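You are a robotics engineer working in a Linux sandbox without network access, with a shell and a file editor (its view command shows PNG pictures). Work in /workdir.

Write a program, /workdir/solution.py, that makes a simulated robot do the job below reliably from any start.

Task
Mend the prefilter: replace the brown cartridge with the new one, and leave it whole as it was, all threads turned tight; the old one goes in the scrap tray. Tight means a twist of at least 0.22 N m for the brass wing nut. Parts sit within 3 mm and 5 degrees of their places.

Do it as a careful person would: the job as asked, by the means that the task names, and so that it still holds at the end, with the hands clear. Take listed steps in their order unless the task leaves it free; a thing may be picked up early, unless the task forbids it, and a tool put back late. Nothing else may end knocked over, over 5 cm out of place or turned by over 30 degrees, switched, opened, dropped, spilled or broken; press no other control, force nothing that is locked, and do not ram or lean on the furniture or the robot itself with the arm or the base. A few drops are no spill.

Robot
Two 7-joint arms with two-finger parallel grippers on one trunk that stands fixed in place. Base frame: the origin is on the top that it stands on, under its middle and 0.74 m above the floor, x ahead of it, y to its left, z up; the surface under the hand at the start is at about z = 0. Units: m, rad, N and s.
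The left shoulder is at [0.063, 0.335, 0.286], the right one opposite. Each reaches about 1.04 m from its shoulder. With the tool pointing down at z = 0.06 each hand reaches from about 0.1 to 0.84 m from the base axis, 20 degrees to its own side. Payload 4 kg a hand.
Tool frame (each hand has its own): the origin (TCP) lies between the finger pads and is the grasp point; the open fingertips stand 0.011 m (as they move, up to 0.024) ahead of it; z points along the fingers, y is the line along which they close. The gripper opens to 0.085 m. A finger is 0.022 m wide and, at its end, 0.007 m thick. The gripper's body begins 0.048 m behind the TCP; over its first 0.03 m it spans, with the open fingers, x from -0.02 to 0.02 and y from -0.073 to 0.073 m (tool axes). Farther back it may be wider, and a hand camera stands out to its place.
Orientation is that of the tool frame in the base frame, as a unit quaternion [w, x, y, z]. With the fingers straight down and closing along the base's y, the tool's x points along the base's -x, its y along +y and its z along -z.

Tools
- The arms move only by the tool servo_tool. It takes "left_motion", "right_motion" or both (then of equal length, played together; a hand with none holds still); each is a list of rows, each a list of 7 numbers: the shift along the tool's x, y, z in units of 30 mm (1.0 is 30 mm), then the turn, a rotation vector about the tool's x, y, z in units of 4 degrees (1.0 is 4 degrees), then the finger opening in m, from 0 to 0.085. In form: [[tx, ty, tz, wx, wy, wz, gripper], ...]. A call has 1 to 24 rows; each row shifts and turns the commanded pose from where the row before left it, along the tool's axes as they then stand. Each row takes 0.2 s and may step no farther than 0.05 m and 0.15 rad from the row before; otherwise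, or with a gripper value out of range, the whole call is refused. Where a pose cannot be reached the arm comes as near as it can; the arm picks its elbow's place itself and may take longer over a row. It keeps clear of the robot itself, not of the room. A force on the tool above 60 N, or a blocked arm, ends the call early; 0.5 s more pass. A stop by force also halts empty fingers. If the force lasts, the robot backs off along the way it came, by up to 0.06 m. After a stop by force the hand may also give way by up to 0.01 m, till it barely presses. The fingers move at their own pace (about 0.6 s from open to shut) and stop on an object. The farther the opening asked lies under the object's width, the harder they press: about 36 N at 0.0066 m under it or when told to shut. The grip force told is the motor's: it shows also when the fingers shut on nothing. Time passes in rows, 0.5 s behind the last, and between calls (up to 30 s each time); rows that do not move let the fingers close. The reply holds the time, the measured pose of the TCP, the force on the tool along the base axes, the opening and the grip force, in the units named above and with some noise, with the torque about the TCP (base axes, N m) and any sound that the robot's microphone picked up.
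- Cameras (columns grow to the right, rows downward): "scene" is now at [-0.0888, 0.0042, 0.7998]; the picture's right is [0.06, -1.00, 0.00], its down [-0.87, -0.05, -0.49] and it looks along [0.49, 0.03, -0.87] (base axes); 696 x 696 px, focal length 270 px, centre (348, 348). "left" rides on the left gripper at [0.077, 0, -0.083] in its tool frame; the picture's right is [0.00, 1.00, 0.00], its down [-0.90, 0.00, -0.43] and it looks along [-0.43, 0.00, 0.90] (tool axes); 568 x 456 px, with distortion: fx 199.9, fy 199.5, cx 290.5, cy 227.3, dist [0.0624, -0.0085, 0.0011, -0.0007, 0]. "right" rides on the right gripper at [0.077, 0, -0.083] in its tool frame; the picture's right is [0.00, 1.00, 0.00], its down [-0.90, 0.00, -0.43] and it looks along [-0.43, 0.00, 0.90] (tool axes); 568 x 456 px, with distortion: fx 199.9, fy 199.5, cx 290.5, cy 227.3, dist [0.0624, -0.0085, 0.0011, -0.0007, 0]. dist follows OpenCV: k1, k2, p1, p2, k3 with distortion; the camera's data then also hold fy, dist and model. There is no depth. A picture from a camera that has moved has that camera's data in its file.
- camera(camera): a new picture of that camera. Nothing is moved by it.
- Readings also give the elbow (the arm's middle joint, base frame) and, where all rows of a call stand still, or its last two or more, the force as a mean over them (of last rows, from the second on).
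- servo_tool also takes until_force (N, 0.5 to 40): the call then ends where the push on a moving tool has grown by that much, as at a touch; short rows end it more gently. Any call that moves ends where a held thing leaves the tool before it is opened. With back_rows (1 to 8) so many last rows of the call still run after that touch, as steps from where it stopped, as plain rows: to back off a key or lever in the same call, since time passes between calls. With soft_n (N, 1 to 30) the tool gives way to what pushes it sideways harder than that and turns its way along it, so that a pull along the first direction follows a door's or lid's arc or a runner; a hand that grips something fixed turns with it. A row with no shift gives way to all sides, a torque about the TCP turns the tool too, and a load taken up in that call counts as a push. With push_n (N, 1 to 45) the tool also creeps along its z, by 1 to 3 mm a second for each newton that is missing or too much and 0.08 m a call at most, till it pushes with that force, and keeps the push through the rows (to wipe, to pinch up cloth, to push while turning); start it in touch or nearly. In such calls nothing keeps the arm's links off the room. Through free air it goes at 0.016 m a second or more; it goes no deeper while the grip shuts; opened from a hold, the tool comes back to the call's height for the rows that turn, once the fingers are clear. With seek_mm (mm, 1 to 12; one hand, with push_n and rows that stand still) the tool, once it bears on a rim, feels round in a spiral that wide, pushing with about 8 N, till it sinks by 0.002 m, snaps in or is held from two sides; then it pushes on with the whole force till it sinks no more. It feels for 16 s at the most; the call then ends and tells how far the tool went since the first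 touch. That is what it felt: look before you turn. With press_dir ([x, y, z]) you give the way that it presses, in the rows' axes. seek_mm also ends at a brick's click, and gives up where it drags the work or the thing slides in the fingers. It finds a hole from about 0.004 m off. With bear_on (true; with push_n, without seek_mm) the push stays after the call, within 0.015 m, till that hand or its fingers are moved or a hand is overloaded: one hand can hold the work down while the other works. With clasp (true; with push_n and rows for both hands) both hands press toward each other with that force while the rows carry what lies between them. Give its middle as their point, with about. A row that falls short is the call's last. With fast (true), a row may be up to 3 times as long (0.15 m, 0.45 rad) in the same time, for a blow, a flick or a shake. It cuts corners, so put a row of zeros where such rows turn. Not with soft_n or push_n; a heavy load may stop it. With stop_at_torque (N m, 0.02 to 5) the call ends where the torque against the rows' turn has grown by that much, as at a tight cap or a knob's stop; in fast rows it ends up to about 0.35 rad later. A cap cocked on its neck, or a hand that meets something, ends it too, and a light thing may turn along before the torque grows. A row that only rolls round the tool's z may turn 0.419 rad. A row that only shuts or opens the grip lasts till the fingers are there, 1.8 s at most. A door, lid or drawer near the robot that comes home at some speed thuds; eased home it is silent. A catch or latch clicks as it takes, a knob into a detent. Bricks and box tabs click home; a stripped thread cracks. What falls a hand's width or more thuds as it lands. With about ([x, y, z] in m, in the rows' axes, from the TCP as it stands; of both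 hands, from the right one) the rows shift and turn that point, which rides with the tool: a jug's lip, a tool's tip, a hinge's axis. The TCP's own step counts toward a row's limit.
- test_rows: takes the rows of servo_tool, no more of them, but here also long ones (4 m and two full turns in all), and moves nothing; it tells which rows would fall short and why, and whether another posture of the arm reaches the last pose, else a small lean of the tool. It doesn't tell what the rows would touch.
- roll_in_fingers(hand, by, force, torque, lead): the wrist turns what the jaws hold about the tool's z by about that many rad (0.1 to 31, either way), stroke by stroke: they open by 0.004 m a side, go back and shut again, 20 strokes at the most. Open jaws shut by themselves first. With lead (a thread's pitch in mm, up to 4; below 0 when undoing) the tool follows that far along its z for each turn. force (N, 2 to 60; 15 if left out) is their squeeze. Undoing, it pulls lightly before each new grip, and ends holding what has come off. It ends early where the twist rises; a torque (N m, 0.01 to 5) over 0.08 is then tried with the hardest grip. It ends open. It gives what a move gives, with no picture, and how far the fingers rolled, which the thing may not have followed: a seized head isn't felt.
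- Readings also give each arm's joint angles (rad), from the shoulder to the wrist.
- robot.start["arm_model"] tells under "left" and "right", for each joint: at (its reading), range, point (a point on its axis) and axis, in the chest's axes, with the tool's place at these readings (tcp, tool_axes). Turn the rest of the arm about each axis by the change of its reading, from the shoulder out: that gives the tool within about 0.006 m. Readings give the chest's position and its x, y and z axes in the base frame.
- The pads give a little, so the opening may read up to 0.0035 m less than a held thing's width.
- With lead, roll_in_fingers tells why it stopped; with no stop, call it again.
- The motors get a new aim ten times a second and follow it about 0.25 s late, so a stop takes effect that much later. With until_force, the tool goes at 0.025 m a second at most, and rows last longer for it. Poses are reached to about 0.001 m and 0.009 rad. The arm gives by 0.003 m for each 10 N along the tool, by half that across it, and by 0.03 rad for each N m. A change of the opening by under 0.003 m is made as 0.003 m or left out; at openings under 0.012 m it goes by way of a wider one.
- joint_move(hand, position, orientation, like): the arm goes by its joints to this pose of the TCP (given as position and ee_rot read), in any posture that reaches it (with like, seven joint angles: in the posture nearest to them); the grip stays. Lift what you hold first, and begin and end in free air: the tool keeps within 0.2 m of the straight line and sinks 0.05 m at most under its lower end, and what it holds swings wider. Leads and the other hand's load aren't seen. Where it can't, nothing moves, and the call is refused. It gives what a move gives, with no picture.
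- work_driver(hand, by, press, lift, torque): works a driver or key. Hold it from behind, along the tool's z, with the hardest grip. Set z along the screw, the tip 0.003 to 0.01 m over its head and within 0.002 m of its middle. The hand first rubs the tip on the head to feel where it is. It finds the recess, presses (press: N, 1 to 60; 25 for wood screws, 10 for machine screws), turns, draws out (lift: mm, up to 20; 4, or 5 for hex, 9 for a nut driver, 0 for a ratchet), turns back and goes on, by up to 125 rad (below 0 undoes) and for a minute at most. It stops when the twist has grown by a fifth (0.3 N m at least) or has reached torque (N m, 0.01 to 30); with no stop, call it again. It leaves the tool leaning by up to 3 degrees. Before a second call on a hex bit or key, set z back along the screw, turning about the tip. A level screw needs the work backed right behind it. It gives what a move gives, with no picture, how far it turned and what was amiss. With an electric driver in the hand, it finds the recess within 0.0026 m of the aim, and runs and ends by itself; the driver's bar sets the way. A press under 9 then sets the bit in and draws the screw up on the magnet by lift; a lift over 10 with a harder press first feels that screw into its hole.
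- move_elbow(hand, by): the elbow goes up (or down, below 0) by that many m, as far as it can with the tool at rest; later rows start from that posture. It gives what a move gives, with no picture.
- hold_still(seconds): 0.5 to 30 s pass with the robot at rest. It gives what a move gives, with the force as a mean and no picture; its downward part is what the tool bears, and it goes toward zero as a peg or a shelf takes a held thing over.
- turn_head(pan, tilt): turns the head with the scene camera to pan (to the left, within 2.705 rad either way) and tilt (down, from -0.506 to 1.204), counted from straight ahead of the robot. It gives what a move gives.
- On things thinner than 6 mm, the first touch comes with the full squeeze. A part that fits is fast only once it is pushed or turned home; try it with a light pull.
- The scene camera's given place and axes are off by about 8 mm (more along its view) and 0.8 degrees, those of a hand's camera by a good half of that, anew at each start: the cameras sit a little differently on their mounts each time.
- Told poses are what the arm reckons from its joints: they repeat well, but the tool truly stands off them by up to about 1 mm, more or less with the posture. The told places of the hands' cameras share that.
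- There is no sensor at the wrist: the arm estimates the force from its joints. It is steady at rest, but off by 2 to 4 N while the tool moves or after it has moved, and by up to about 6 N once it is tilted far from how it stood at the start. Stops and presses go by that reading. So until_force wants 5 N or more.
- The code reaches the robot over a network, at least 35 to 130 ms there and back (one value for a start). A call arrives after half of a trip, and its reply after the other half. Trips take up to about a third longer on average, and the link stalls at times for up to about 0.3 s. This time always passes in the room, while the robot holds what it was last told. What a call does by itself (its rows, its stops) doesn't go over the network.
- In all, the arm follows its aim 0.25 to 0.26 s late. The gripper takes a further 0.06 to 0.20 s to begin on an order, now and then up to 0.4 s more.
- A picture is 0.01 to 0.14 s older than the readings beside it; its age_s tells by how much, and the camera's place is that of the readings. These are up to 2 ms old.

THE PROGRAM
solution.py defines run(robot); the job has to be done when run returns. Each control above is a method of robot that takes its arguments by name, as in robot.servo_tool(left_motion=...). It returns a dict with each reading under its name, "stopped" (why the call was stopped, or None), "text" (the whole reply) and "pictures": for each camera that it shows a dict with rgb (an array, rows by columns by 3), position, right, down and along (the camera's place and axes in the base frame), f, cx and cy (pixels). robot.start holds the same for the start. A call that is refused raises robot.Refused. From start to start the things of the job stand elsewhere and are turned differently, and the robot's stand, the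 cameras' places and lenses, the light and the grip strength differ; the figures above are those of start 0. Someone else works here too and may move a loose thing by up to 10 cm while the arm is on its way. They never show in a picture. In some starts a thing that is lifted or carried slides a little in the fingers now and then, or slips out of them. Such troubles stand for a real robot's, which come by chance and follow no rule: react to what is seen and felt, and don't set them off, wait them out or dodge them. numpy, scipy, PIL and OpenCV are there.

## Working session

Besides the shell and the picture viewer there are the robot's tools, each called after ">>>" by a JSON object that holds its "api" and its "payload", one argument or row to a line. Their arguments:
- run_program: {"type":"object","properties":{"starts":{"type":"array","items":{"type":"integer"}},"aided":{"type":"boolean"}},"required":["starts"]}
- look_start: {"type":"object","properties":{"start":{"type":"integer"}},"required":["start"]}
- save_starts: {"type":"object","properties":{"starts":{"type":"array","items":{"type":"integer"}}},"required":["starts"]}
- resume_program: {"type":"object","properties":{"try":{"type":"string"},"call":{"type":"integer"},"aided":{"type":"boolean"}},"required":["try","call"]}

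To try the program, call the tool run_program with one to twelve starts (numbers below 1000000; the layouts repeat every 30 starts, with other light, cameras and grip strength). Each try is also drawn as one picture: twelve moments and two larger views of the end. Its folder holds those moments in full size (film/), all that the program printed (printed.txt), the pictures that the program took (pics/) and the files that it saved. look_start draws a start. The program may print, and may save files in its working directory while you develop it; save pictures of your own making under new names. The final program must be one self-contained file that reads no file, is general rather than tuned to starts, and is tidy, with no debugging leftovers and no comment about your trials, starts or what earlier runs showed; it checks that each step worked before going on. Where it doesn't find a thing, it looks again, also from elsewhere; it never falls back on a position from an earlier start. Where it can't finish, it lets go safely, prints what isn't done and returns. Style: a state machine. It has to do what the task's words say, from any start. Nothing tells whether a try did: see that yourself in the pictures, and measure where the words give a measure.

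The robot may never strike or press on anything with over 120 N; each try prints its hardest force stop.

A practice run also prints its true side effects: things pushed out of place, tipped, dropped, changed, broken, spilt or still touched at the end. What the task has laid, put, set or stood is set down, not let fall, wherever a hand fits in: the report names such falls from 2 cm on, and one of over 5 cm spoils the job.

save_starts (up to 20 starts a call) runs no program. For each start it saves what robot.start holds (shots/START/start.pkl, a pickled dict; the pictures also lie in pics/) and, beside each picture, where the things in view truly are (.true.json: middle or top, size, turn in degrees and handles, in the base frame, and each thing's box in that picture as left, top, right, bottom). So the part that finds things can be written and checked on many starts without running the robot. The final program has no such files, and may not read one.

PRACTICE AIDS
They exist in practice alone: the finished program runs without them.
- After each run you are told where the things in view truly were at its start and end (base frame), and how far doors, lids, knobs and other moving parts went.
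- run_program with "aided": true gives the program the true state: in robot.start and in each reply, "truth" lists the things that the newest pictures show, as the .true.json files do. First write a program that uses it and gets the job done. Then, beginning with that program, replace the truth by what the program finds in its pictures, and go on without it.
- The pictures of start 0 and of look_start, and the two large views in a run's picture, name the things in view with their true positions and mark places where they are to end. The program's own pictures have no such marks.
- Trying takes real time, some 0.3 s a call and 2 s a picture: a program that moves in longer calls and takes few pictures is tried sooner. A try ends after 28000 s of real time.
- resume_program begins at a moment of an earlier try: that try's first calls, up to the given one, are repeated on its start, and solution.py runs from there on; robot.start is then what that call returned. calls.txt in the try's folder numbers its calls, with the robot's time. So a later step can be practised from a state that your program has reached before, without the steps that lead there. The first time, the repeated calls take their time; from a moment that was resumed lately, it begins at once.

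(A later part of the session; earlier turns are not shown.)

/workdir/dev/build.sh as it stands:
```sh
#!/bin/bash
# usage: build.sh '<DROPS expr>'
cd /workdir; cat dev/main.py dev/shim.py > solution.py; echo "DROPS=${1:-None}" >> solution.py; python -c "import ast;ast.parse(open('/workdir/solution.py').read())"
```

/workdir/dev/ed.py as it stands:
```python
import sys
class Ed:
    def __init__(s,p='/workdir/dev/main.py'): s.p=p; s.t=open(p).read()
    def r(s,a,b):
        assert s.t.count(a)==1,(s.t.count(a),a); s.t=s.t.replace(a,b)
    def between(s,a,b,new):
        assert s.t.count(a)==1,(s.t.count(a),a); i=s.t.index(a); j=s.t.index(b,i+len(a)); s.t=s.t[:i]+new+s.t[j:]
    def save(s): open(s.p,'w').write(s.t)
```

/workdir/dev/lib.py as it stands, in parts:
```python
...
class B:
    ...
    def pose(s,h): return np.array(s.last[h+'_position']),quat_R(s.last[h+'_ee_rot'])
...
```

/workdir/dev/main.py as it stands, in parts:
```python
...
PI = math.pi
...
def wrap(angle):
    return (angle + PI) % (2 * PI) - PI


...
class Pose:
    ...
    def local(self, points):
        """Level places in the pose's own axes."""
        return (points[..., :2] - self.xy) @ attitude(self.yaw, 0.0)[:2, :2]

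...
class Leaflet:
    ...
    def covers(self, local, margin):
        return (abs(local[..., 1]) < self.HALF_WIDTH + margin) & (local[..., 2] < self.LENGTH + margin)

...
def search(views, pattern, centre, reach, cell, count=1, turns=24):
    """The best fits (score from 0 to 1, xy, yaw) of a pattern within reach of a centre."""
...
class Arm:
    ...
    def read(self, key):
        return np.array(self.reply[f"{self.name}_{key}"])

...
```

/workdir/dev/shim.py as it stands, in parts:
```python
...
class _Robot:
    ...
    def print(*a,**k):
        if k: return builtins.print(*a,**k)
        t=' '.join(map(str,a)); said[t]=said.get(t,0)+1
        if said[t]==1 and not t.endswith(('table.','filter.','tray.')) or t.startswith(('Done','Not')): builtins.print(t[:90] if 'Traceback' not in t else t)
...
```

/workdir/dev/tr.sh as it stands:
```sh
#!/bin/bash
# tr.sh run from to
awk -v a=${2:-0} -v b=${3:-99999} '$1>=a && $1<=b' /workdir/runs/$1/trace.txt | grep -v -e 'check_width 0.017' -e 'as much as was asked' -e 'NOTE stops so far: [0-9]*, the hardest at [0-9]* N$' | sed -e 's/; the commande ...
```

```bash
cd /workdir/dev; cat > x.py <<'E'
from ed import Ed
e=Ed()
e.r('''def wrap(angle):
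    return (angle + PI) % (2 * PI) - PI


''','')
e.r('''        floating = self.covers(local, 0.03) & (local[:, 0] < 0) & ((points - self.foot)[:, :2] @ self.axes[:2, 0] > -0.02)
''','''        past_foot = (points - self.foot)[:, :2] @ self.axes[:2, 0] > -0.02
        floating = self.covers(local, 0.03) & (local[:, 0] < 0) & past_foot
''')
e.save()
E
python x.py; cat > unused.py <<'E'
import ast,re,collections
src=open('/workdir/dev/main.py').read(); t=ast.parse(src)
names=set()
for n in ast.walk(t):
    if isinstance(n,(ast.FunctionDef,ast.ClassDef)): names.add(n.name)
    if isinstance(n,ast.Name) and isinstance(n.ctx,ast.Store): names.add(n.id)
    if isinstance(n,ast.Attribute) and isinstance(n.ctx,ast.Store): names.add(n.attr)
    if isinstance(n,ast.alias): names.add(n.asname or n.name)
    if isinstance(n,ast.arg): names.add(n.arg)
print([n for n in names if len(re.findall(r'\b'+re.escape(n)+r'\b',src))<2])
for f in ast.walk(t):
    if isinstance(f,ast.FunctionDef):
        st={n.id for n in ast.walk(f) if isinstance(n,ast.Name) and isinstance(n.ctx,ast.Store)}|{a.arg for a in f.args.args}
        ld={n.id for n in ast.walk(f) if isinstance(n,ast.Name) and isinstance(n.ctx,ast.Load)}
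        u=st-ld-{'_','self'}
        if u: print(f.name,u)
E
python unused.py; ./build.sh None
```

```text
[]
search {'score'}
```

>>> {"api": "run_program", "payload": {
  "starts": [42,44,45,46,47,48,49,50],
  "aided": true
}}

```text
start 42: the program ran to its end; ended at 597 s after 242 calls; force stops 0; side effects: none; picture: runs/029_start42/film.png
truly, at the start (base frame, m): cartridge middle [0.455, -0.226, 0.055], turned -55.0 degrees; clear filter dome middle [0.36, -0.1, 0.119], turned -90.0 degrees; brass wing nut middle [0.36, -0.1, 0.204], turned -90.0 degrees; brown cartridge middle [0.36, -0.1, 0.108], turned -90.0 degrees; scrap top [0.34, 0.19, 0.004], turned -90.0 degrees; scrap tray middle [0.34, 0.19, 0.015], turned -90.0 degrees; food tin middle [0.12, -0.08, 0.053], turned -97.0 degrees
truly, at the end (base frame, m): cartridge middle [0.36, -0.101, 0.108], turned -40.0 degrees; clear filter dome middle [0.36, -0.099, 0.119], turned -135.0 degrees; brass wing nut middle [0.36, -0.1, 0.204], turned 65.0 degrees; brown cartridge middle [0.339, 0.19, 0.059], turned -60.0 degrees; scrap top [0.34, 0.19, 0.004], turned -90.0 degrees
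The nut took a twist of 1.01 N m.
Done: the new cartridge is in, the nut is tight, the old cartridge is in the tray.

start 44: the program ran to its end; ended at 885 s after 387 calls; force stops 0; side effects: none; picture: runs/029_start44/film.png
truly, at the start (base frame, m): cartridge middle [0.401, -0.104, 0.055], turned -138.0 degrees; clear filter dome middle [0.255, -0.028, 0.119], turned -45.0 degrees; brass wing nut middle [0.255, -0.028, 0.204], turned -45.0 degrees; brown cartridge middle [0.255, -0.028, 0.108], turned -45.0 degrees; scrap top [0.035, 0.163, 0.004], turned -45.0 degrees; leaflet middle [0.373, 0.223, 0.133], turned -63.0 degrees
truly, at the end (base frame, m): cartridge middle [0.254, -0.028, 0.108], turned -109.0 degrees; clear filter dome middle [0.255, -0.029, 0.119], turned -67.0 degrees; brass wing nut middle [0.255, -0.028, 0.204], turned 117.0 degrees; brown cartridge middle [0.039, 0.161, 0.059], turned -57.0 degrees; scrap top [0.035, 0.163, 0.004], turned -45.0 degrees; leaflet middle [0.373, 0.223, 0.133], turned -63.0 degrees
park: the part slipped out of the fingers
The nut took a twist of 1.05 N m.
Done: the new cartridge is in, the nut is tight, the old cartridge is in the tray.

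start 45: the program ran to its end; ended at 615 s after 258 calls; force stops 0; side effects: none; picture: runs/029_start45/film.png
truly, at the start (base frame, m): cartridge middle [0.437, -0.369, 0.055], turned 80.0 degrees; clear filter dome middle [0.36, 0.0, 0.119], turned -90.0 degrees; brass wing nut middle [0.36, 0.0, 0.204], turned -90.0 degrees; brown cartridge middle [0.36, 0.0, 0.108], turned -90.0 degrees; scrap top [0.34, 0.29, 0.004], turned -90.0 degrees; leaflet middle [0.672, -0.094, 0.133], turned -98.0 degrees
truly, at the end (base frame, m): cartridge middle [0.36, -0.001, 0.108], turned 140.0 degrees; clear filter dome middle [0.36, 0.0, 0.119], turned -91.0 degrees; brass wing nut middle [0.36, 0.0, 0.204], turned 95.0 degrees; brown cartridge middle [0.345, 0.295, 0.059], turned -60.0 degrees; scrap top [0.34, 0.29, 0.004], turned -90.0 degrees; scrap tray middle [0.34, 0.29, 0.015], turned -90.0 degrees
pick: the dome is not where it was
The nut took a twist of 1.09 N m.
Done: the new cartridge is in, the nut is tight, the old cartridge is in the tray.

start 46: the program ran to its end; ended at 749 s after 300 calls; force stops 0; side effects: none; picture: runs/029_start46/film.png
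truly, at the start (base frame, m): cartridge middle [0.066, -0.196, 0.055], turned 103.0 degrees; clear filter dome middle [0.21, -0.15, 0.119], turned -90.0 degrees; brass wing nut middle [0.21, -0.15, 0.204], turned -90.0 degrees; brown cartridge middle [0.21, -0.15, 0.108], turned -90.0 degrees; scrap top [0.19, 0.14, 0.004], turned -90.0 degrees; leaflet middle [0.519, -0.131, 0.133], turned -81.0 degrees
truly, at the end (base frame, m): cartridge middle [0.211, -0.15, 0.108], turned -49.0 degrees; clear filter dome middle [0.211, -0.15, 0.119], turned -90.0 degrees; brass wing nut middle [0.21, -0.15, 0.204], turned 57.0 degrees; brown cartridge middle [0.189, 0.145, 0.059], turned -62.0 degrees; scrap top [0.19, 0.14, 0.004], turned -90.0 degrees
park: the part slipped out of the fingers
The nut took a twist of 0.86 N m.
Done: the new cartridge is in, the nut is tight, the old cartridge is in the tray.

start 47: the program ran to its end; ended at 983 s after 412 calls; force stops 0; side effects: none; picture: runs/029_start47/film.png
truly, at the start (base frame, m): cartridge middle [0.392, -0.11, 0.055], turned -59.0 degrees; clear filter dome middle [0.219, 0.007, 0.119], turned -45.0 degrees; brass wing nut middle [0.219, 0.007, 0.204], turned -45.0 degrees; brown cartridge middle [0.219, 0.007, 0.108], turned -45.0 degrees; scrap top [0.0, 0.198, 0.004], turned -45.0 degrees; leaflet middle [0.416, 0.263, 0.133], turned -41.0 degrees
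truly, at the end (base frame, m): cartridge middle [0.219, 0.008, 0.108], turned -70.0 degrees; clear filter dome middle [0.22, 0.007, 0.119], turned 142.0 degrees; brass wing nut middle [0.219, 0.007, 0.204], turned 111.0 degrees; brown cartridge middle [0.016, 0.159, 0.059], turned -59.0 degrees; scrap top [0.0, 0.198, 0.004], turned -45.0 degrees; leaflet middle [0.416, 0.263, 0.133], turned -41.0 degrees
park: the part slipped out of the fingers
pick: the new cartridge is not where it was
pick: the dome is not where it was
The nut took a twist of 0.93 N m.
Done: the new cartridge is in, the nut is tight, the old cartridge is in the tray.

start 48: the program ran to its end; ended at 734 s after 297 calls; force stops 0; side effects: none; picture: runs/029_start48/film.png
truly, at the start (base frame, m): cartridge middle [0.456, -0.231, 0.055], turned -19.0 degrees; clear filter dome middle [0.36, -0.1, 0.119], turned -90.0 degrees; brass wing nut middle [0.36, -0.1, 0.204], turned -90.0 degrees; brown cartridge middle [0.36, -0.1, 0.108], turned -90.0 degrees; scrap top [0.34, 0.19, 0.004], turned -90.0 degrees; scrap tray middle [0.34, 0.19, 0.015], turned -90.0 degrees; food tin middle [0.12, -0.08, 0.053], turned -97.0 degrees
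truly, at the end (base frame, m): cartridge middle [0.36, -0.101, 0.108], turned -4.0 degrees; clear filter dome middle [0.36, -0.1, 0.119], turned -104.0 degrees; brass wing nut middle [0.36, -0.1, 0.204], turned -159.0 degrees; brown cartridge middle [0.335, 0.19, 0.059], turned -60.0 degrees; scrap top [0.34, 0.19, 0.004], turned -90.0 degrees
unscrew: the part slipped out of the fingers
The nut took a twist of 1.12 N m.
Done: the new cartridge is in, the nut is tight, the old cartridge is in the tray.

start 49: the program ran to its end; ended at 606 s after 250 calls; force stops 0; side effects: none; picture: runs/029_start49/film.png
truly, at the start (base frame, m): cartridge middle [0.389, -0.246, 0.055], turned -61.0 degrees; clear filter dome middle [0.36, -0.1, 0.119], turned -90.0 degrees; brass wing nut middle [0.36, -0.1, 0.204], turned -90.0 degrees; brown cartridge middle [0.36, -0.1, 0.108], turned -90.0 degrees; scrap top [0.34, 0.19, 0.004], turned -90.0 degrees; scrap tray middle [0.34, 0.19, 0.015], turned -90.0 degrees; leaflet middle [0.617, -0.017, 0.133], turned -75.0 degrees; food tin middle [0.12, -0.08, 0.053], turned -97.0 degrees
truly, at the end (base frame, m): cartridge middle [0.36, -0.101, 0.108], turned -47.0 degrees; clear filter dome middle [0.36, -0.1, 0.119], turned -90.0 degrees; brass wing nut middle [0.36, -0.1, 0.204], turned 80.0 degrees; brown cartridge middle [0.346, 0.195, 0.059], turned -59.0 degrees; scrap top [0.34, 0.19, 0.004], turned -90.0 degrees
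The nut took a twist of 1.22 N m.
Done: the new cartridge is in, the nut is tight, the old cartridge is in the tray.

start 50: the program ran to its end; ended at 1048 s after 445 calls; force stops 0; side effects: none; picture: runs/029_start50/film.png
truly, at the start (base frame, m): cartridge middle [0.244, -0.111, 0.055], turned 123.0 degrees; clear filter dome middle [0.219, 0.007, 0.119], turned -45.0 degrees; brass wing nut middle [0.219, 0.007, 0.204], turned -45.0 degrees; brown cartridge middle [0.219, 0.007, 0.108], turned -45.0 degrees; scrap top [0.0, 0.198, 0.004], turned -45.0 degrees; leaflet middle [0.503, 0.128, 0.133], turned -42.0 degrees
truly, at the end (base frame, m): cartridge middle [0.22, 0.007, 0.108], turned 60.0 degrees; clear filter dome middle [0.219, 0.007, 0.119], turned -32.0 degrees; brass wing nut middle [0.219, 0.007, 0.204], turned 109.0 degrees; brown cartridge middle [0.005, 0.159, 0.059], turned -85.0 degrees; scrap top [0.0, 0.198, 0.004], turned -45.0 degrees
mount: the part slipped out of the fingers
park: the part slipped out of the fingers
pick: the fingers did not get down beside the new cartridge
The nut took a twist of 1.00 N m.
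Done: the new cartridge is in, the nut is tight, the old cartridge is in the tray.
```

```bash
cd /workdir; grep -il crack runs/*/trace.txt runs/*/printed.txt; grep -h -i crack runs/*/printed.txt | head -5 | cut -c1-250; for s in 42 44 45 46 47 48 49 50; do echo "== $s"; grep -E 'TROUBLE|leant|REFUSED|posture differs|cpu|hardest|end ' runs/029_start$s/trace.txt | cut -c1-170; done
```

```text
== 42
 597.0 end 275 MB 0 setbacks
== 44
 210.5    TROUBLE Slipped('the part slipped out of the fingers') [ 0.467 -0.25   0.32 ] [0.28 0.27 0.45]
 285.3    TROUBLE Slipped('the part slipped out of the fingers') [ 0.547 -0.084  0.391] [0.28 0.27 0.45]
 424.5    TROUBLE Slipped('the part slipped out of the fingers') [ 0.574 -0.137  0.174] [0.28 0.27 0.45]
 885.4 end 354 MB 3 setbacks
== 45
 361.7    TROUBLE Trouble('the dome is not where it was') [ 0.331 -0.24   0.195] [0.279 0.27  0.45 ]
 614.7 end 286 MB 1 setbacks
== 46
 357.6    TROUBLE Slipped('the part slipped out of the fingers') [ 0.25  -0.54   0.224] [0.28  0.271 0.45 ]
 748.8 end 275 MB 3 setbacks
== 47
 259.5    TROUBLE Slipped('the part slipped out of the fingers') [ 0.57  -0.1    0.312] [0.28 0.27 0.45]
 335.6    TROUBLE Slipped('the part slipped out of the fingers') [ 0.57  -0.1    0.349] [0.28 0.27 0.45]
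 495.0    TROUBLE Trouble('the new cartridge is not where it was') [ 0.392 -0.112  0.156] [0.28 0.27 0.45]
 648.8    TROUBLE Trouble('the dome is not where it was') [ 0.57  -0.098  0.196] [0.28 0.27 0.45]
 982.7 end 331 MB 6 setbacks
== 48
 205.7    TROUBLE Slipped('the part slipped out of the fingers') [ 0.36  -0.101  0.322] [0.28 0.27 0.45]
 734.1 end 285 MB 1 setbacks
== 49
 606.0 end 275 MB 0 setbacks
== 50
 319.5    TROUBLE Slipped('the part slipped out of the fingers') [ 0.243 -0.114  0.149] [0.281 0.27  0.45 ]
 404.7    TROUBLE Slipped('the part slipped out of the fingers') [ 0.456 -0.075  0.243] [0.28 0.27 0.45]
 462.6    TROUBLE Trouble('the fingers did not get down beside the new cartridge') [ 0.343 -0.032  0.049] [0.28 0.27 0.45]
 614.8    REFUSED right [ 0.412 -0.064  0.346] [ 0.09  0.49  0.    1.53 -0.85  1.64  2.18] from [ 0.65  0.5  -0.04  1.25  0.6   1.56  1.27]
 782.9    TROUBLE Slipped('the part slipped out of the fingers') [ 0.354 -0.1    0.32 ] [0.28 0.27 0.45]
1048.1 end 296 MB 7 setbacks
```

```bash
cd /workdir; dev/tr.sh 029_start50 300 900 200 | grep -v -e 'search fits' -e tray_spot | head -90
```

```text
 312.3 centre_over [ 0.2435 -0.1135] yaw 0 tilt 0 | true [0.244, -0.111, 0.055] yaw 123.0 tilt 0
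 316.3 check_width 0.0508 z 0.1119 Tz 0.07
 318.2 mount new cartridge
 319.5 NOTE stopped in row 4 (right hand): the held thing left the tool
 319.5 TROUBLE Slipped('the part slipped out of the fingers') [ 0.243 -0.114 0.149] [0.281 0.27 0.45 ]
 319.5 take_stock new cartridge
 327.0 search take_stock z0.163 n1 0.10@0.218,0.007
 327.0 scan new cartridge
 343.7 candidates [[0.172, -0.16], [0.332, -0.656], [-0.152, -0.172], [0.436, -0.56], [0.196, -0.104]] | true [0.177, -0.162, 0.025] yaw 129.0 tilt 90
 343.7 find new cartridge
 359.9 search examine z0.026 n1 0.81@0.176,-0.163
 359.9 examine at [ 0.172 -0.16 ] -> [ 0.176 -0.163] yaw 36 tilt 90 | true [0.177, -0.162, 0.025] yaw 129.0 tilt 90
 359.9 pick new cartridge
 359.9 choose_hold right [ 0.152 -0.181 0.035] z [-0.32 -0.23 -0.92] w 0.052 o 0.082 result 1.6 merit 0.029
 383.6 search confirm z0.026 n1 0.25@0.180,-0.157
 387.9 check_width 0.0533 z 0.0349 Tz 0.06
 389.8 park new cartridge
 404.7 NOTE heard: thud | stopped in row 12 (right hand): the held thing left the tool
 404.7 TROUBLE Slipped('the part slipped out of the fingers') [ 0.456 -0.075 0.243] [0.28 0.27 0.45]
 404.7 take_stock new cartridge
 411.2 search take_stock z0.163 n1 0.03@0.220,0.006
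 411.2 scan new cartridge
 423.5 candidates [[0.324, -0.004], [0.332, -0.656], [-0.152, -0.168], [0.436, -0.56], [-0.26, -0.308]] | true [0.323, 0.003, 0.025] yaw 34.0 tilt 90
 423.5 find new cartridge
 436.6 search examine z0.026 n1 0.85@0.321,0.001
 436.6 examine at [ 0.324 -0.004] -> [0.321 0.001] yaw 124 tilt 90 | true [0.323, 0.003, 0.025] yaw 34.0 tilt 90
 436.6 pick new cartridge
 436.6 choose_hold right [ 0.343 -0.032 0.031] z [-0.32 0.47 -0.83] w 0.052 o 0.082 result 0.0 merit -0.013
 460.3 search confirm z0.026 n1 0.26@0.323,0.003
 462.6 TROUBLE Trouble('the fingers did not get down beside the new cartridge') [ 0.343 -0.032 0.049] [0.28 0.27 0.45]
 462.6 back_off new cartridge
 466.2 find new cartridge
 475.1 search examine z0.026 n1 0.55@0.331,-0.668
 475.1 examine at [ 0.332 -0.656] -> None | true [0.323, 0.003, 0.025] yaw 34.0 tilt 90
 475.1 find new cartridge
 491.3 examine at [-0.152 -0.168] -> None | true [0.323, 0.003, 0.025] yaw 34.0 tilt 90
 491.3 find new cartridge
 506.6 search examine z0.026 n1 0.85@0.321,0.001
 506.6 examine at [0.321 0.001] -> [0.321 0.001] yaw 124 tilt 90 | true [0.323, 0.003, 0.025] yaw 34.0 tilt 90
 506.6 pick new cartridge
 506.6 choose_hold right [0.321 0.001 0.033] z [-0. 0. -1.] w 0.052 o 0.066 result 1.6 merit -0.002
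 533.6 search confirm z0.026 n1 0.28@0.321,-0.007
 537.8 check_width 0.0527 z 0.0334 Tz 0.02
 539.7 park new cartridge
 561.9 release at [ 0.5507 -0.1996 0.0327]
 564.2 set_down [ 0.55 -0.2 ] yaw 120 tilt 90 seen None | true [0.323, 0.003, 0.025] yaw 34.0 tilt 90
 564.2 find new cartridge
 579.5 search examine z0.026 n1 0.80@0.549,-0.202
 579.5 examine at [ 0.55 -0.2 ] -> [ 0.549 -0.202] yaw 116 tilt 90 | true [0.55, -0.199, 0.025] yaw 29.0 tilt 90
 579.5 pick new cartridge
 579.5 choose_hold right [ 0.531 -0.166 0.031] z [ 0.25 -0.51 -0.83] w 0.052 o 0.082 result 0.0 merit 0.036
 604.2 search confirm z0.026 n1 0.27@0.547,-0.208
 608.4 check_width 0.0536 z 0.0304 Tz 0.25
 610.3 park new cartridge
 614.8 REFUSED right [ 0.412 -0.064 0.346] [ 0.09 0.49 0. 1.53 -0.85 1.64 2.18] from [ 0.65 0.5 -0.04 1.25 0.6 1.56 1.27]
 646.5 release at [ 0.4129 -0.0646 0.0934]
 648.6 set_down [ 0.41 -0.06] yaw 120 tilt 0 seen None | true [0.55, -0.199, 0.025] yaw 29.0 tilt 90
 648.6 find new cartridge
 657.3 examine at [ 0.41 -0.06] -> [ 0.41 -0.06] yaw 0 tilt 0 | true [0.411, -0.059, 0.055] yaw 30.0 tilt 0
 657.3 pick new cartridge
 657.3 choose_hold right [ 0.41 -0.06 0.111] z [ 0. 0. -1.] w 0.052 o 0.082 result 0.0 merit 0.040
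 668.3 centre_over [ 0.41 -0.061] yaw 0 tilt 0 | true [0.411, -0.059, 0.055] yaw 30.0 tilt 0
 672.3 check_width 0.0517 z 0.1117 Tz 0.07
 674.2 mount new cartridge
 690.4 release at [0.2193 0.0063 0.1646]
 690.4 pick dome
 690.4 choose_hold right [ 0.349 -0.361 0.151] z [ 0. -0. -1.] w 0.035 o 0.065 result 0.0 merit 0.040
 704.8 centre_over [ 0.349 -0.36 ] yaw 300 tilt 0 | true [0.351, -0.36, 0.074] yaw -104.0 tilt 0
 708.8 check_width 0.0347 z 0.1506 Tz 0.07
 710.9 mount dome
 745.6 NOTE the right tool went since the first touch: [-0.0013, -0.001, -0.0005]
 748.7 release at [0.2149 0.0041 0.1948]
 748.7 pick wing nut
 748.7 choose_hold right [ 0.41 -0.199 0.026] z [ 0. -0. -1.] w 0.0176 o 0.048 result 0.0 merit 0.039
 771.9 centre_over [ 0.41 -0.2004] yaw 0 tilt 0 | true [0.41, -0.199, 0.012] yaw 90.0 tilt 0
 777.2 mount wing nut
 782.9 NOTE heard: thud | stopped (right hand): the held thing left the tool
 782.9 TROUBLE Slipped('the part slipped out of the fingers') [ 0.354 -0.1 0.32 ] [0.28 0.27 0.45]
 782.9 take_stock wing nut
 786.5 search take_stock z0.214 n1 0.00@0.207,-0.006
 786.5 scan wing nut
 798.6 candidates [[0.36, -0.108], [0.016, 0.16], [0.688, -0.36], [0.776, -0.276], [0.548, -0.496]] | true [0.362, -0.107, 0.012] yaw 106.0 tilt 0
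 798.6 find wing nut
 832.6 search examine_nut z0.015 n1 1.00@0.362,-0.108
 832.6 examine at [ 0.36 -0.108] -> [ 0.3618 -0.1083] yaw 16 tilt 0 | true [0.362, -0.107, 0.012] yaw 106.0 tilt 0
 832.6 pick wing nut
 832.6 choose_hold right [ 0.362 -0.108 0.026] z [-0. 0. -1.] w 0.0176 o 0.048 result 0.0 merit 0.031
 862.1 centre_over [ 0.3614 -0.1079] yaw 16 tilt 0 | true [0.362, -0.107, 0.012] yaw 106.0 tilt 0
 867.6 mount wing nut
 878.0 release at [0.2191 0.0067 0.2252]
```

```bash
cd /workdir/dev; cat > t10.py <<'E'
import glob,re,collections,numpy as np
res=collections.defaultdict(list)
for f in sorted(glob.glob('/workdir/runs/0[23][0-9]_*/trace.txt')):
    if int(f.split('/')[-2][:3])<26: continue
    part=None; last=[]
    for l in open(f):
        w=l.split()
        if len(w)>2 and w[1]=='find': part=' '.join(w[2:]); last=[]
        if ' search fits' in l or ' search examine' in l: last.append(l)
        m=re.search(r'examine at .* -> (.*) \| true \[(.*?)\] yaw \S+ tilt (\d+)',l)
        if m:
            true=np.array(eval(m.group(2)))[:2]; tilt=int(m.group(3))
            def first(s):
                a=s.split()[5]; sc,xy=a.split('@'); return s.split()[2],s.split()[3],float(sc),np.array(eval(xy))
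            if not last: continue
            F=[first(s) for s in last]
            if F[-1][0]=='examine': k=F[-1]; kind='lying'
            elif part=='wing nut': k=[x for x in F if x[0]=='fits'][-1]; kind='afar'
            else: k=[x for x in F if x[0]=='fits'][-2]; kind='standing'
            ok=np.linalg.norm(k[3]-true)<0.025
            res[part,kind,'true' if ok else 'false'].append(k[2])
for k in sorted(res): print(k,sorted(res[k]))
E
python t10.py
```

```text
('brown cartridge', 'standing', 'true') [0.94, 0.95, 0.95, 0.96, 0.96, 0.96, 0.96, 0.97, 0.97, 0.97, 0.98, 0.98, 0.98, 0.99, 0.99, 0.99, 0.99, 0.99, 0.99, 0.99, 0.99]
('dome', 'lying', 'true') [0.69, 0.7, 0.73, 0.74, 0.76, 0.77, 0.78, 0.79, 0.81, 0.81, 0.85]
('dome', 'standing', 'false') [0.58, 0.58, 0.58]
('dome', 'standing', 'true') [0.81, 0.84, 0.86, 0.93, 0.93, 0.95, 0.95, 0.95]
('new cartridge', 'lying', 'false') [0.5, 0.52, 0.55]
('new cartridge', 'lying', 'true') [0.74, 0.8, 0.81, 0.85, 0.85, 0.85]
('new cartridge', 'standing', 'false') [0.18, 0.21, 0.22, 0.23, 0.24]
('new cartridge', 'standing', 'true') [0.77, 0.79, 0.81, 0.82, 0.82, 0.83, 0.83, 0.84, 0.84, 0.85, 0.86, 0.87, 0.87, 0.87, 0.88, 0.88, 0.89, 0.89, 0.89, 0.9, 0.91, 0.92, 0.92, 0.92, 0.94, 0.96, 0.96, 0.96, 0.97, 0.98, 0.99]
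('wing nut', 'afar', 'false') [0.11, 0.23]
('wing nut', 'afar', 'true') [0.78, 0.8, 0.81, 0.83, 0.83, 0.83, 0.84, 0.84, 0.84, 0.86, 0.86, 0.86, 0.87, 0.87, 0.87, 0.87, 0.87, 0.87, 0.87, 0.9, 0.91, 0.91, 0.91, 0.91, 0.92, 0.92, 0.93, 0.98, 0.98, 0.98, 0.99, 0.99, 0.99, 0.99, 0.99, 0.99]
```

```bash
cd /workdir/dev; cat > x.py <<'E'
from ed import Ed
e=Ed()
e.r('''        self.scans = 0          # searches of the table for the part that is wanted
''','''        self.scans = 0          # searches of the table since the last success
        self.picks = 0          # and attempts to pick the part up
''')
e.r('''        print(f"The {part.name} is {goal}.")
''','''        print(f"The {part.name} is {goal}.")
        self.scans = self.picks = 0
''')
e.r('''            self.poses[part], self.scans = pose, 0
''','''            self.poses[part] = pose
''')
e.r('''            print(f"The {part.name} was not found.")
''','''            print(f"The {part.name} was not found where a hand can take it.")
''')
e.r('''        self.hints.setdefault(part, []).append(pose.xy)  # should this fail, other likely places come first
''','''        self.picks += 1
        if self.picks % PICKS_PER_SCAN:  # should this fail, other likely places come first
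            self.hints.setdefault(part, []).append(pose.xy)
''')
e.r('''MOST_SCANS = 4
''','''MOST_SCANS = 4
PICKS_PER_SCAN = 4
''')
e.r('''        self.on_rod.discard(part)
        self.fallen.discard(part)
''','''        self.on_rod.discard(part)
        self.fallen.discard(part)
        self.scans = self.picks = 0
''')
e.r('''score > 0.6 - 0.05 * self.scans''','''score > 0.68 - 0.06 * self.scans''')
e.save()
E
python x.py; ./build.sh "lambda rng:{int(rng.choice([2,3,3,4,5,6]))}"
```

```text
(no output)
```

>>> {"api": "run_program", "payload": {
  "starts": [51,52,53,54,56,58,59,60],
  "aided": true
}}

```text
start 51: the program ran to its end; ended at 686 s after 284 calls; force stops 0; side effects: none; picture: runs/030_start51/film.png
truly, at the start (base frame, m): cartridge middle [0.268, -0.17, 0.055], turned -53.0 degrees; clear filter dome middle [0.36, -0.1, 0.119], turned -90.0 degrees; brass wing nut middle [0.36, -0.1, 0.204], turned -90.0 degrees; brown cartridge middle [0.36, -0.1, 0.108], turned -90.0 degrees; scrap top [0.34, 0.19, 0.004], turned -90.0 degrees; scrap tray middle [0.34, 0.19, 0.015], turned -90.0 degrees; leaflet middle [0.645, 0.02, 0.133], turned -73.0 degrees; food tin middle [0.12, -0.08, 0.053], turned -97.0 degrees
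truly, at the end (base frame, m): cartridge middle [0.361, -0.1, 0.108], turned -53.0 degrees; clear filter dome middle [0.36, -0.1, 0.119], turned -90.0 degrees; brass wing nut middle [0.36, -0.1, 0.204], turned -21.0 degrees; brown cartridge middle [0.351, 0.195, 0.059], turned -60.0 degrees; scrap top [0.34, 0.19, 0.004], turned -90.0 degrees
mount: the part slipped out of the fingers
The nut took a twist of 0.86 N m.
Done: the new cartridge is in, the nut is tight, the old cartridge is in the tray.

start 52: the program ran to its end; ended at 724 s after 293 calls; force stops 0; side effects: wf old was dropped, not set down; picture: runs/030_start52/film.png
truly, at the start (base frame, m): cartridge middle [0.343, -0.251, 0.055], turned -98.0 degrees; clear filter dome middle [0.36, -0.1, 0.119], turned -90.0 degrees; brass wing nut middle [0.36, -0.1, 0.204], turned -90.0 degrees; brown cartridge middle [0.36, -0.1, 0.108], turned -90.0 degrees; scrap top [0.34, 0.19, 0.004], turned -90.0 degrees; leaflet middle [0.658, 0.012, 0.133], turned -104.0 degrees; scrap tray middle [0.34, 0.19, 0.015], turned -90.0 degrees
truly, at the end (base frame, m): cartridge middle [0.36, -0.1, 0.108], turned -83.0 degrees; clear filter dome middle [0.36, -0.099, 0.119], turned -90.0 degrees; brass wing nut middle [0.36, -0.1, 0.203], turned 62.0 degrees; brown cartridge middle [0.334, 0.182, 0.029], turned 0.0 degrees; scrap top [0.34, 0.19, 0.004], turned -90.0 degrees
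scrap: the part slipped out of the fingers
The nut took a twist of 0.94 N m.
Done: the new cartridge is in, the nut is tight, the old cartridge is in the tray.

start 53: the program ran to its end; ended at 702 s after 296 calls; force stops 0; side effects: none; picture: runs/030_start53/film.png
truly, at the start (base frame, m): cartridge middle [0.386, -0.265, 0.055], turned 74.0 degrees; clear filter dome middle [0.36, 0.0, 0.119], turned -90.0 degrees; brass wing nut middle [0.36, 0.0, 0.204], turned -90.0 degrees; brown cartridge middle [0.36, 0.0, 0.108], turned -90.0 degrees; scrap top [0.34, 0.29, 0.004], turned -90.0 degrees
truly, at the end (base frame, m): cartridge middle [0.359, -0.001, 0.108], turned 105.0 degrees; clear filter dome middle [0.36, 0.001, 0.119], turned -89.0 degrees; brass wing nut middle [0.36, 0.0, 0.204], turned 111.0 degrees; brown cartridge middle [0.339, 0.294, 0.029], turned 178.0 degrees; scrap top [0.34, 0.29, 0.004], turned -90.0 degrees; scrap tray middle [0.34, 0.29, 0.015], turned -90.0 degrees
scrap: the part slipped out of the fingers
The nut took a twist of 1.07 N m.
Done: the new cartridge is in, the nut is tight, the old cartridge is in the tray.

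start 54: the program ran to its end; ended at 1830 s after 733 calls; force stops 0; side effects: none; picture: runs/030_start54/film.png
truly, at the start (base frame, m): cartridge middle [0.339, -0.19, 0.055], turned 101.0 degrees; clear filter dome middle [0.36, 0.0, 0.119], turned -90.0 degrees; brass wing nut middle [0.36, 0.0, 0.204], turned -90.0 degrees; brown cartridge middle [0.36, 0.0, 0.108], turned -90.0 degrees; scrap top [0.34, 0.29, 0.004], turned -90.0 degrees
truly, at the end (base frame, m): cartridge middle [0.36, 0.0, 0.108], turned 109.0 degrees; clear filter dome middle [0.361, 0.0, 0.119], turned -64.0 degrees; brass wing nut middle [0.36, 0.0, 0.204], turned 50.0 degrees; brown cartridge middle [0.346, 0.3, 0.059], turned -60.0 degrees; scrap top [0.34, 0.29, 0.004], turned -90.0 degrees; scrap tray middle [0.34, 0.29, 0.015], turned -90.0 degrees
park: the part slipped out of the fingers
mount: the part slipped out of the fingers
find: it found no way there; nothing moved
pick: the dome is not where it was
pick: the fingers did not get down beside the dome
back_off: the right arm was stopped: stopped in row 3 (right hand): the held thing left th
pick: the wing nut is not where it was
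The nut took a twist of 1.22 N m.
Done: the new cartridge is in, the nut is tight, the old cartridge is in the tray.

start 56: the program ran to its end; ended at 980 s after 349 calls; force stops 0; side effects: none; picture: runs/030_start56/film.png
truly, at the start (base frame, m): cartridge middle [0.212, -0.235, 0.055], turned -46.0 degrees; clear filter dome middle [0.36, -0.1, 0.119], turned -90.0 degrees; brass wing nut middle [0.36, -0.1, 0.204], turned -90.0 degrees; brown cartridge middle [0.36, -0.1, 0.108], turned -90.0 degrees; scrap top [0.34, 0.19, 0.004], turned -90.0 degrees; leaflet middle [0.658, -0.14, 0.133], turned -101.0 degrees
truly, at the end (base frame, m): cartridge middle [0.212, -0.235, 0.055], turned -46.0 degrees; clear filter dome middle [0.661, -0.579, 0.039], turned 28.0 degrees; brass wing nut middle [0.41, -0.46, 0.012], turned 30.0 degrees; brown cartridge middle [0.36, -0.1, 0.108], turned -90.0 degrees; scrap top [0.34, 0.194, 0.004], turned -91.0 degrees
park: the part slipped out of the fingers
find: no hand can look at that place
find: it found no way there; nothing moved
The dome was not found where a hand can take it.
Not done: the brown cartridge is not safely in the scrap tray.
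Not done: the new cartridge is not safely on the filter.
Not done: the dome is not safely on the filter.
Not done: the wing nut is not safely on the filter.

start 58: the program ran to its end; ended at 2204 s after 842 calls; force stops 0; side effects: none; picture: runs/030_start58/film.png
truly, at the start (base frame, m): cartridge middle [0.476, -0.225, 0.055], turned -86.0 degrees; clear filter dome middle [0.36, -0.1, 0.119], turned -90.0 degrees; brass wing nut middle [0.36, -0.1, 0.204], turned -90.0 degrees; brown cartridge middle [0.36, -0.1, 0.108], turned -90.0 degrees; scrap top [0.34, 0.19, 0.004], turned -90.0 degrees; scrap tray middle [0.34, 0.19, 0.015], turned -90.0 degrees; food tin middle [0.12, -0.08, 0.053], turned -97.0 degrees
truly, at the end (base frame, m): cartridge middle [0.361, -0.1, 0.108], turned -42.0 degrees; clear filter dome middle [0.609, -0.504, 0.039], turned 33.0 degrees; brass wing nut middle [0.43, -0.399, 0.012], turned 61.0 degrees; brown cartridge middle [0.352, 0.19, 0.029], turned 0.0 degrees; scrap top [0.34, 0.19, 0.004], turned -90.0 degrees
park: the part slipped out of the fingers
find: it found no way there; nothing moved
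pick: the part slipped out of the fingers
scrap: the part slipped out of the fingers
find: no hand can look at that place
The brown cartridge was not found where a hand can take it.
mount: the part slipped out of the fingers
park: the dome did not come to rest
Not done: the brown cartridge is not safely in the scrap tray.
Not done: the dome is not safely on the filter.
Not done: the wing nut is not safely on the filter.

start 59: the program ran to its end; ended at 1896 s after 692 calls; force stops 0; side effects: wf scrap was pushed out of place; wf scrap was dropped, not set down; picture: runs/030_start59/film.png
truly, at the start (base frame, m): cartridge middle [0.418, -0.236, 0.055], turned 83.0 degrees; clear filter dome middle [0.36, -0.1, 0.119], turned -90.0 degrees; brass wing nut middle [0.36, -0.1, 0.204], turned -90.0 degrees; brown cartridge middle [0.36, -0.1, 0.108], turned -90.0 degrees; scrap top [0.34, 0.19, 0.004], turned -90.0 degrees; scrap tray middle [0.34, 0.19, 0.015], turned -90.0 degrees; leaflet middle [0.659, -0.175, 0.133], turned -85.0 degrees
truly, at the end (base frame, m): cartridge middle [0.359, -0.1, 0.108], turned 97.0 degrees; clear filter dome middle [0.36, -0.1, 0.119], turned -135.0 degrees; brass wing nut middle [0.36, -0.1, 0.204], turned 66.0 degrees; brown cartridge middle [0.445, 0.37, 0.044], turned 144.0 degrees; scrap top [0.469, 0.33, 0.004], turned 159.0 degrees
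scrap: the part slipped out of the fingers
scrap: the tray is not to be seen
find: no hand can look at that place
find: it found no way there; nothing moved
The nut took a twist of 0.90 N m.
Done: the new cartridge is in, the nut is tight, the old cartridge is in the tray.

start 60: the program ran to its end; ended at 894 s after 385 calls; force stops 0; side effects: none; picture: runs/030_start60/film.png
truly, at the start (base frame, m): cartridge middle [0.259, -0.21, 0.055], turned 42.0 degrees; clear filter dome middle [0.36, -0.1, 0.119], turned -90.0 degrees; brass wing nut middle [0.36, -0.1, 0.204], turned -90.0 degrees; brown cartridge middle [0.36, -0.1, 0.108], turned -90.0 degrees; scrap top [0.34, 0.19, 0.004], turned -90.0 degrees; leaflet middle [0.712, 0.025, 0.133], turned -89.0 degrees; scrap tray middle [0.34, 0.19, 0.015], turned -90.0 degrees
truly, at the end (base frame, m): cartridge middle [0.36, -0.099, 0.108], turned -156.0 degrees; clear filter dome middle [0.361, -0.1, 0.119], turned -97.0 degrees; brass wing nut middle [0.36, -0.1, 0.204], turned 70.0 degrees; brown cartridge middle [0.335, 0.195, 0.059], turned -59.0 degrees; scrap top [0.34, 0.19, 0.004], turned -90.0 degrees
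mount: the part slipped out of the fingers
pick: the fingers did not get down beside the new cartridge
pick: the dome is not where it was
The nut took a twist of 0.91 N m.
Done: the new cartridge is in, the nut is tight, the old cartridge is in the tray.
```

```bash
cd /workdir; echo == 52; dev/tr.sh 030_start52 270 440 190 | grep -v -e 'search fits' -e tray_spot | head -50; echo == 59; dev/tr.sh 030_start59 270 1000 200 | grep -v -e tray_spot | head -120
```

```text
== 52
 291.1 check_width 0.0525 z 0.1648 Tz 0.14
 294.4 scrap brown cartridge
 294.4 DEV DROP brown cartridge
 300.1 TROUBLE Slipped('the part slipped out of the fingers') [ 0.3 -0.47 0.45] [0.347 0.157 0.346]
 300.1 take_stock brown cartridge
 308.6 search take_stock z0.163 n1 0.00@0.336,-0.124
 308.6 scan brown cartridge
 318.3 candidates [[0.116, 0.04], [0.436, -0.684], [-0.232, -0.352], [-0.228, 0.12], [-0.22, 0.196]] | true [0.105, 0.035, 0.025] yaw -69.0 tilt 90
 318.3 find brown cartridge
 326.1 search locate_tray z0.020 n2 0.84@0.333,0.186
 340.4 search examine z0.026 n1 1.00@0.107,0.035
 340.4 examine at [0.116 0.04 ] -> [0.107 0.035] yaw 20 tilt 90 | true [0.105, 0.035, 0.025] yaw -69.0 tilt 90
 340.4 pick brown cartridge
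 340.4 choose_hold left [0.135 0.045 0.035] z [-0.37 -0.13 -0.92] w 0.052 o 0.082 result 1.6 merit 0.039
 366.9 search confirm z0.026 n1 0.47@0.113,0.039
 371.4 check_width 0.0528 z 0.0353 Tz 0.3
 373.5 scrap brown cartridge
 380.6 search locate_tray z0.020 n2 0.98@0.342,0.189
 396.8 release at [0.3334 0.2148 0.0395]
 399.3 set_down [0.333 0.186] yaw 90 tilt 90 seen None | true [0.333, 0.183, 0.336] yaw 0.0 tilt 90
 399.3 find brown cartridge
 408.9 search locate_tray z0.020 n2 0.59@0.342,0.195
 417.8 search examine z0.026 n1 0.91@0.334,0.184
 417.8 examine at [0.333 0.186] -> [0.334 0.184] yaw 94 tilt 90 | true [0.334, 0.182, 0.029] yaw 0.0 tilt 90
 417.8 pick new cartridge
 417.8 choose_hold right [ 0.34 -0.252 0.111] z [-0. -0. -1.] w 0.052 o 0.082 result 0.0 merit 0.040
== 59
 285.7 check_width 0.0525 z 0.1645 Tz 0.15
 288.8 scrap brown cartridge
 288.8 DEV DROP brown cartridge
 294.6 TROUBLE Slipped('the part slipped out of the fingers') [ 0.3 -0.47 0.45] [0.346 0.187 0.347]
 294.6 take_stock brown cartridge
 301.9 search take_stock z0.163 n1 0.00@0.335,-0.123
 301.9 scan brown cartridge
 311.1 search fits z0.110 n4 0.44@0.356,0.168 0.42@0.288,0.140 0.33@0.396,-0.692
 311.1 search fits z0.026 n4 0.43@0.332,0.148 0.24@0.384,0.156 0.21@0.288,0.172
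 311.1 candidates [[0.332, 0.148], [0.396, -0.692], [-0.22, -0.352], [-0.216, 0.204], [-0.112, -0.372]] | true [0.333, 0.143, 0.029] yaw -90.0 tilt 90
 311.1 find brown cartridge
 318.7 search fits z0.110 n2 0.65@0.324,0.148 0.51@0.374,0.146 0.18@0.364,0.038
 318.7 search fits z0.026 n2 0.90@0.334,0.150 0.29@0.288,0.170 0.28@0.380,0.170
 318.7 search locate_tray z0.020 n2 0.69@0.351,0.206
 327.4 search examine z0.026 n1 0.83@0.335,0.150
 327.4 examine at [0.332 0.148] -> [0.335 0.15 ] yaw 2 tilt 90 | true [0.333, 0.143, 0.029] yaw -90.0 tilt 90
 327.4 pick brown cartridge
 327.4 choose_hold left [0.335 0.15 0.039] z [-0.39 -0.01 -0.92] w 0.052 o 0.082 result 1.6 merit 0.010
 346.1 search confirm z0.026 n1 0.27@0.341,0.154
 354.8 check_width 0.0532 z 0.0413 Tz 0.18
 356.7 scrap brown cartridge
 362.8 search locate_tray z0.020 n2 0.26@0.204,0.185
 362.8 TROUBLE Trouble('the tray is not to be seen') [ 0.3 -0.47 0.45] [0.351 0.206 0.345]
 362.8 back_off brown cartridge
 362.8 park brown cartridge
 382.7 release at [0.5702 0.1798 0.0413]
 384.6 set_down [0.57 0.18] yaw 120 tilt 90 seen None | true [0.348, 0.203, 0.336] yaw -30.0 tilt 90
 384.6 find brown cartridge
 393.2 search fits z0.110 n2 0.65@0.570,0.166 0.52@0.546,0.210 0.04@0.572,0.116
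 393.2 search fits z0.026 n2 0.93@0.558,0.172 0.27@0.564,0.122 0.27@0.558,0.222
 393.2 search locate_tray z0.020 n2 0.54@0.492,0.155
 409.8 search examine z0.026 n1 0.70@0.562,0.171
 409.8 examine at [0.57 0.18] -> [0.562 0.171] yaw 120 tilt 90 | true [0.563, 0.171, 0.029] yaw 30.0 tilt 90
 409.8 pick brown cartridge
 409.8 choose_hold left [0.562 0.171 0.033] z [-0. 0. -1.] w 0.052 o 0.082 result 1.6 merit 0.021
 435.0 search confirm z0.026 n1 0.25@0.566,0.165
 443.1 check_width 0.0556 z 0.0346 Tz -0.05
 445.0 scrap brown cartridge
 452.5 search locate_tray z0.020 n2 0.19@0.399,0.272
 452.5 TROUBLE Trouble('the tray is not to be seen') [ 0.3 -0.47 0.45] [0.492 0.156 0.346]
 452.5 back_off brown cartridge
 452.5 park brown cartridge
 461.4 NOTE heard: thud
 476.4 release at [0.4498 0.3803 0.0464]
 478.3 set_down [0.45 0.38] yaw 240 tilt 90 seen None | true [0.491, 0.157, 0.341] yaw -30.0 tilt 90
 478.3 find brown cartridge
 485.6 search fits z0.110 n2 0.66@0.456,0.398 0.55@0.426,0.358 0.07@0.480,0.442
 485.6 search fits z0.026 n2 0.63@0.436,0.376 0.28@0.480,0.400 0.27@0.428,0.326
 485.6 search locate_tray z0.020 n2 0.47@0.468,0.302
 494.4 search examine z0.026 n1 0.52@0.442,0.375
 494.4 examine at [0.45 0.38] -> None | true [0.445, 0.37, 0.044] yaw 144.0 tilt 107
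 494.4 scan brown cartridge
 507.4 search fits z0.110 n4 0.71@0.452,0.392 0.60@0.416,0.348 0.34@0.392,-0.692
 507.4 search fits z0.026 n4 0.29@0.456,0.384 0.24@0.500,0.432 0.20@0.412,0.360
 507.4 candidates [[0.452, 0.392], [0.392, -0.692], [-0.224, -0.352], [0.452, -0.68], [-0.168, 0.224]] | true [0.445, 0.37, 0.044] yaw 144.0 tilt 107
 507.4 find brown cartridge
 515.2 search fits z0.110 n2 0.62@0.464,0.400 0.53@0.434,0.360 0.06@0.504,0.430
 515.2 search fits z0.026 n2 0.66@0.440,0.380 0.28@0.484,0.404 0.28@0.432,0.330
 515.2 search locate_tray z0.020 n2 0.65@0.468,0.338
 524.1 search examine z0.026 n1 0.49@0.444,0.376
 524.1 examine at [0.452 0.392] -> None | true [0.445, 0.37, 0.044] yaw 144.0 tilt 107
 524.1 find brown cartridge
 539.4 search fits z0.110 n2 0.41@0.366,-0.738 0.41@0.426,-0.736 0.33@0.314,-0.738
 539.4 search fits z0.026 n2 0.27@0.454,-0.746 0.25@0.328,-0.746 0.23@0.404,-0.744
 545.6 search fits z0.110 n2 0.36@0.374,-0.742 0.35@0.440,-0.744 0.24@0.330,-0.766
 545.6 search fits z0.026 n2 0.31@0.468,-0.750 0.25@0.358,-0.754 0.24@0.418,-0.748
 551.0 search fits z0.110 n2 0.42@0.520,-0.752 0.41@0.452,-0.752 0.29@0.390,-0.752
 551.0 search fits z0.026 n2 0.30@0.546,-0.748 0.25@0.426,-0.752 0.24@0.496,-0.750
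 551.0 search locate_tray z0.020 n2 0.00@0.207,0.077
 551.0 examine at [ 0.392 -0.692] -> None | true [0.445, 0.37, 0.044] yaw 144.0 tilt 107
 551.0 find brown cartridge
 551.0 TROUBLE Trouble('no hand can look at that place') [ 0.468 -0.75 0.32 ] [0.28 0.27 0.45]
 551.0 back_off brown cartridge
 551.0 scan brown cartridge
 681.5 search fits z0.110 n16 0.41@0.452,0.388 0.35@0.424,0.344 0.34@-0.280,-0.168
 681.5 search fits z0.026 n16 0.26@0.436,0.360 0.23@0.476,0.432 0.16@-0.088,-0.060
 681.5 candidates [[0.452, 0.388], [-0.28, -0.168], [-0.268, -0.036], [-0.224, -0.352], [0.256, -0.696]] | true [0.445, 0.37, 0.044] yaw 144.0 tilt 107
 681.5 find brown cartridge
 689.7 search fits z0.110 n2 0.63@0.464,0.400 0.54@0.434,0.360 0.06@0.504,0.430
 689.7 search fits z0.026 n2 0.65@0.442,0.380 0.28@0.486,0.404 0.28@0.398,0.354
 689.7 search locate_tray z0.020 n2 0.65@0.468,0.338
 698.6 search examine z0.026 n1 0.48@0.444,0.376
 698.6 examine at [0.452 0.388] -> None | true [0.445, 0.37, 0.044] yaw 144.0 tilt 107
 698.6 find brown cartridge
 724.4 REFUSED left [-0.28 -0.168 0.32 ] [ 2.17 0.76 0. 0.68 -0. 1.7 -0.6 ] from [ 0.24 -0.19 -0.02 1.57 -0. 1.77 -0.26]
 736.9 search fits z0.110 n2 0.34@-0.164,-0.090 0.34@-0.160,-0.214 0.33@-0.162,-0.150
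 736.9 search fits z0.026 n2 0.16@-0.144,-0.172 0.14@-0.152,-0.222 0.14@-0.368,-0.100
 759.8 search fits z0.110 n2 0.33@-0.148,0.046 0.30@-0.148,-0.228 0.29@-0.150,-0.004
 759.8 search fits z0.026 n2 0.18@-0.118,0.038 0.16@-0.112,-0.204 0.15@-0.108,-0.154
 759.8 REFUSED right [-0.109 -0.021 0.32 ] [2.07 0.11 0. 1.7 0. 1.33 0.02] from [ 2.18 0.06 -0.14 1.75 0.01 1.33 0.81]
 762.3 REFUSED right [-0.109 -0.021 0.32 ] [2.07 0.11 0. 1.7 0. 1.33 0.02] from [ 2.09 -0.12 -0.12 1.92 -0.01 1.33 0.4 ]
 762.3 TROUBLE Refused('it found no way there; nothing moved') [-0.097 -0.128 0.32 ] [0.28 0.27 0.45]
 762.3 back_off brown cartridge
 762.3 find brown cartridge
 765.9 search fits z0.110 n2 0.38@-0.188,0.070 0.34@-0.186,-0.142 0.33@-0.184,0.018
 765.9 search fits z0.026 n2 0.16@-0.132,-0.062 0.14@-0.150,0.038 0.14@-0.258,0.102
 765.9 REFUSED right [-0.134 0.124 0.32 ] [1.97 0.45 0. 1.24 0. 1.46 1.95] from [ 2.35 0.32 -0.08 1.44 0.02 1.39 0.97]
 768.2 REFUSED right [-0.134 0.124 0.32 ] [1.97 0.45 0. 1.24 0. 1.46 1.95] from [ 2.31 0.16 -0.01 1.64 0. 1.34 0.57]
 768.2 TROUBLE Refused('it found no way there; nothing moved') [-0.194 -0.056 0.32 ] [0.28 0.27 0.45]
 768.2 back_off brown cartridge
 768.2 find brown cartridge
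 768.2 TROUBLE Trouble('no hand can look at that place') [-0.194 -0.056 0.32 ] [0.28 0.27 0.45]
 768.2 back_off brown cartridge
 768.2 scan brown cartridge
 903.0 search fits z0.110 n16 0.41@0.452,0.388 0.35@0.424,0.344 0.33@-0.264,-0.032
 903.0 search fits z0.026 n16 0.26@0.436,0.360 0.23@0.476,0.432 0.16@-0.088,-0.056
 903.0 candidates [[0.452, 0.388], [-0.264, -0.032], [-0.284, -0.176], [0.264, -0.696], [-0.224, -0.352]] | true [0.445, 0.37, 0.044] yaw 144.0 tilt 107
 903.0 find brown cartridge
 911.1 search fits z0.110 n2 0.63@0.464,0.400 0.54@0.434,0.360 0.06@0.504,0.430
 911.1 search fits z0.026 n2 0.66@0.440,0.380 0.28@0.484,0.404 0.28@0.432,0.330
 911.1 search locate_tray z0.020 n2 0.65@0.468,0.338
 920.0 search examine z0.026 n1 0.47@0.444,0.376
 920.0 examine at [0.452 0.388] -> None | true [0.445, 0.37, 0.044] yaw 144.0 tilt 107
 920.0 find brown cartridge
 936.1 search fits z0.110 n2 0.36@-0.186,0.084 0.36@-0.184,-0.050 0.35@-0.158,0.040
 936.1 search fits z0.026 n2 0.16@-0.140,-0.028 0.15@-0.156,-0.120 0.14@-0.254,0.100
 936.1 REFUSED right [-0.112 0.064 0.32 ] [1.98 0.29 0. 1.47 0. 1.38 0.9 ] from [ 2.34 0.32 -0.07 1.43 0.02 1.39 0.72]
 937.7 REFUSED right [-0.112 0.064 0.32 ] [1.98 0.29 0. 1.47 0. 1.38 0.9 ] from [ 2.27 0.16 -0.04 1.64 0. 1.34 0.58]
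 937.7 TROUBLE Refused('it found no way there; nothing moved') [-0.189 -0.052 0.32 ] [0.28 0.269 0.45 ]
 937.7 back_off brown cartridge
```

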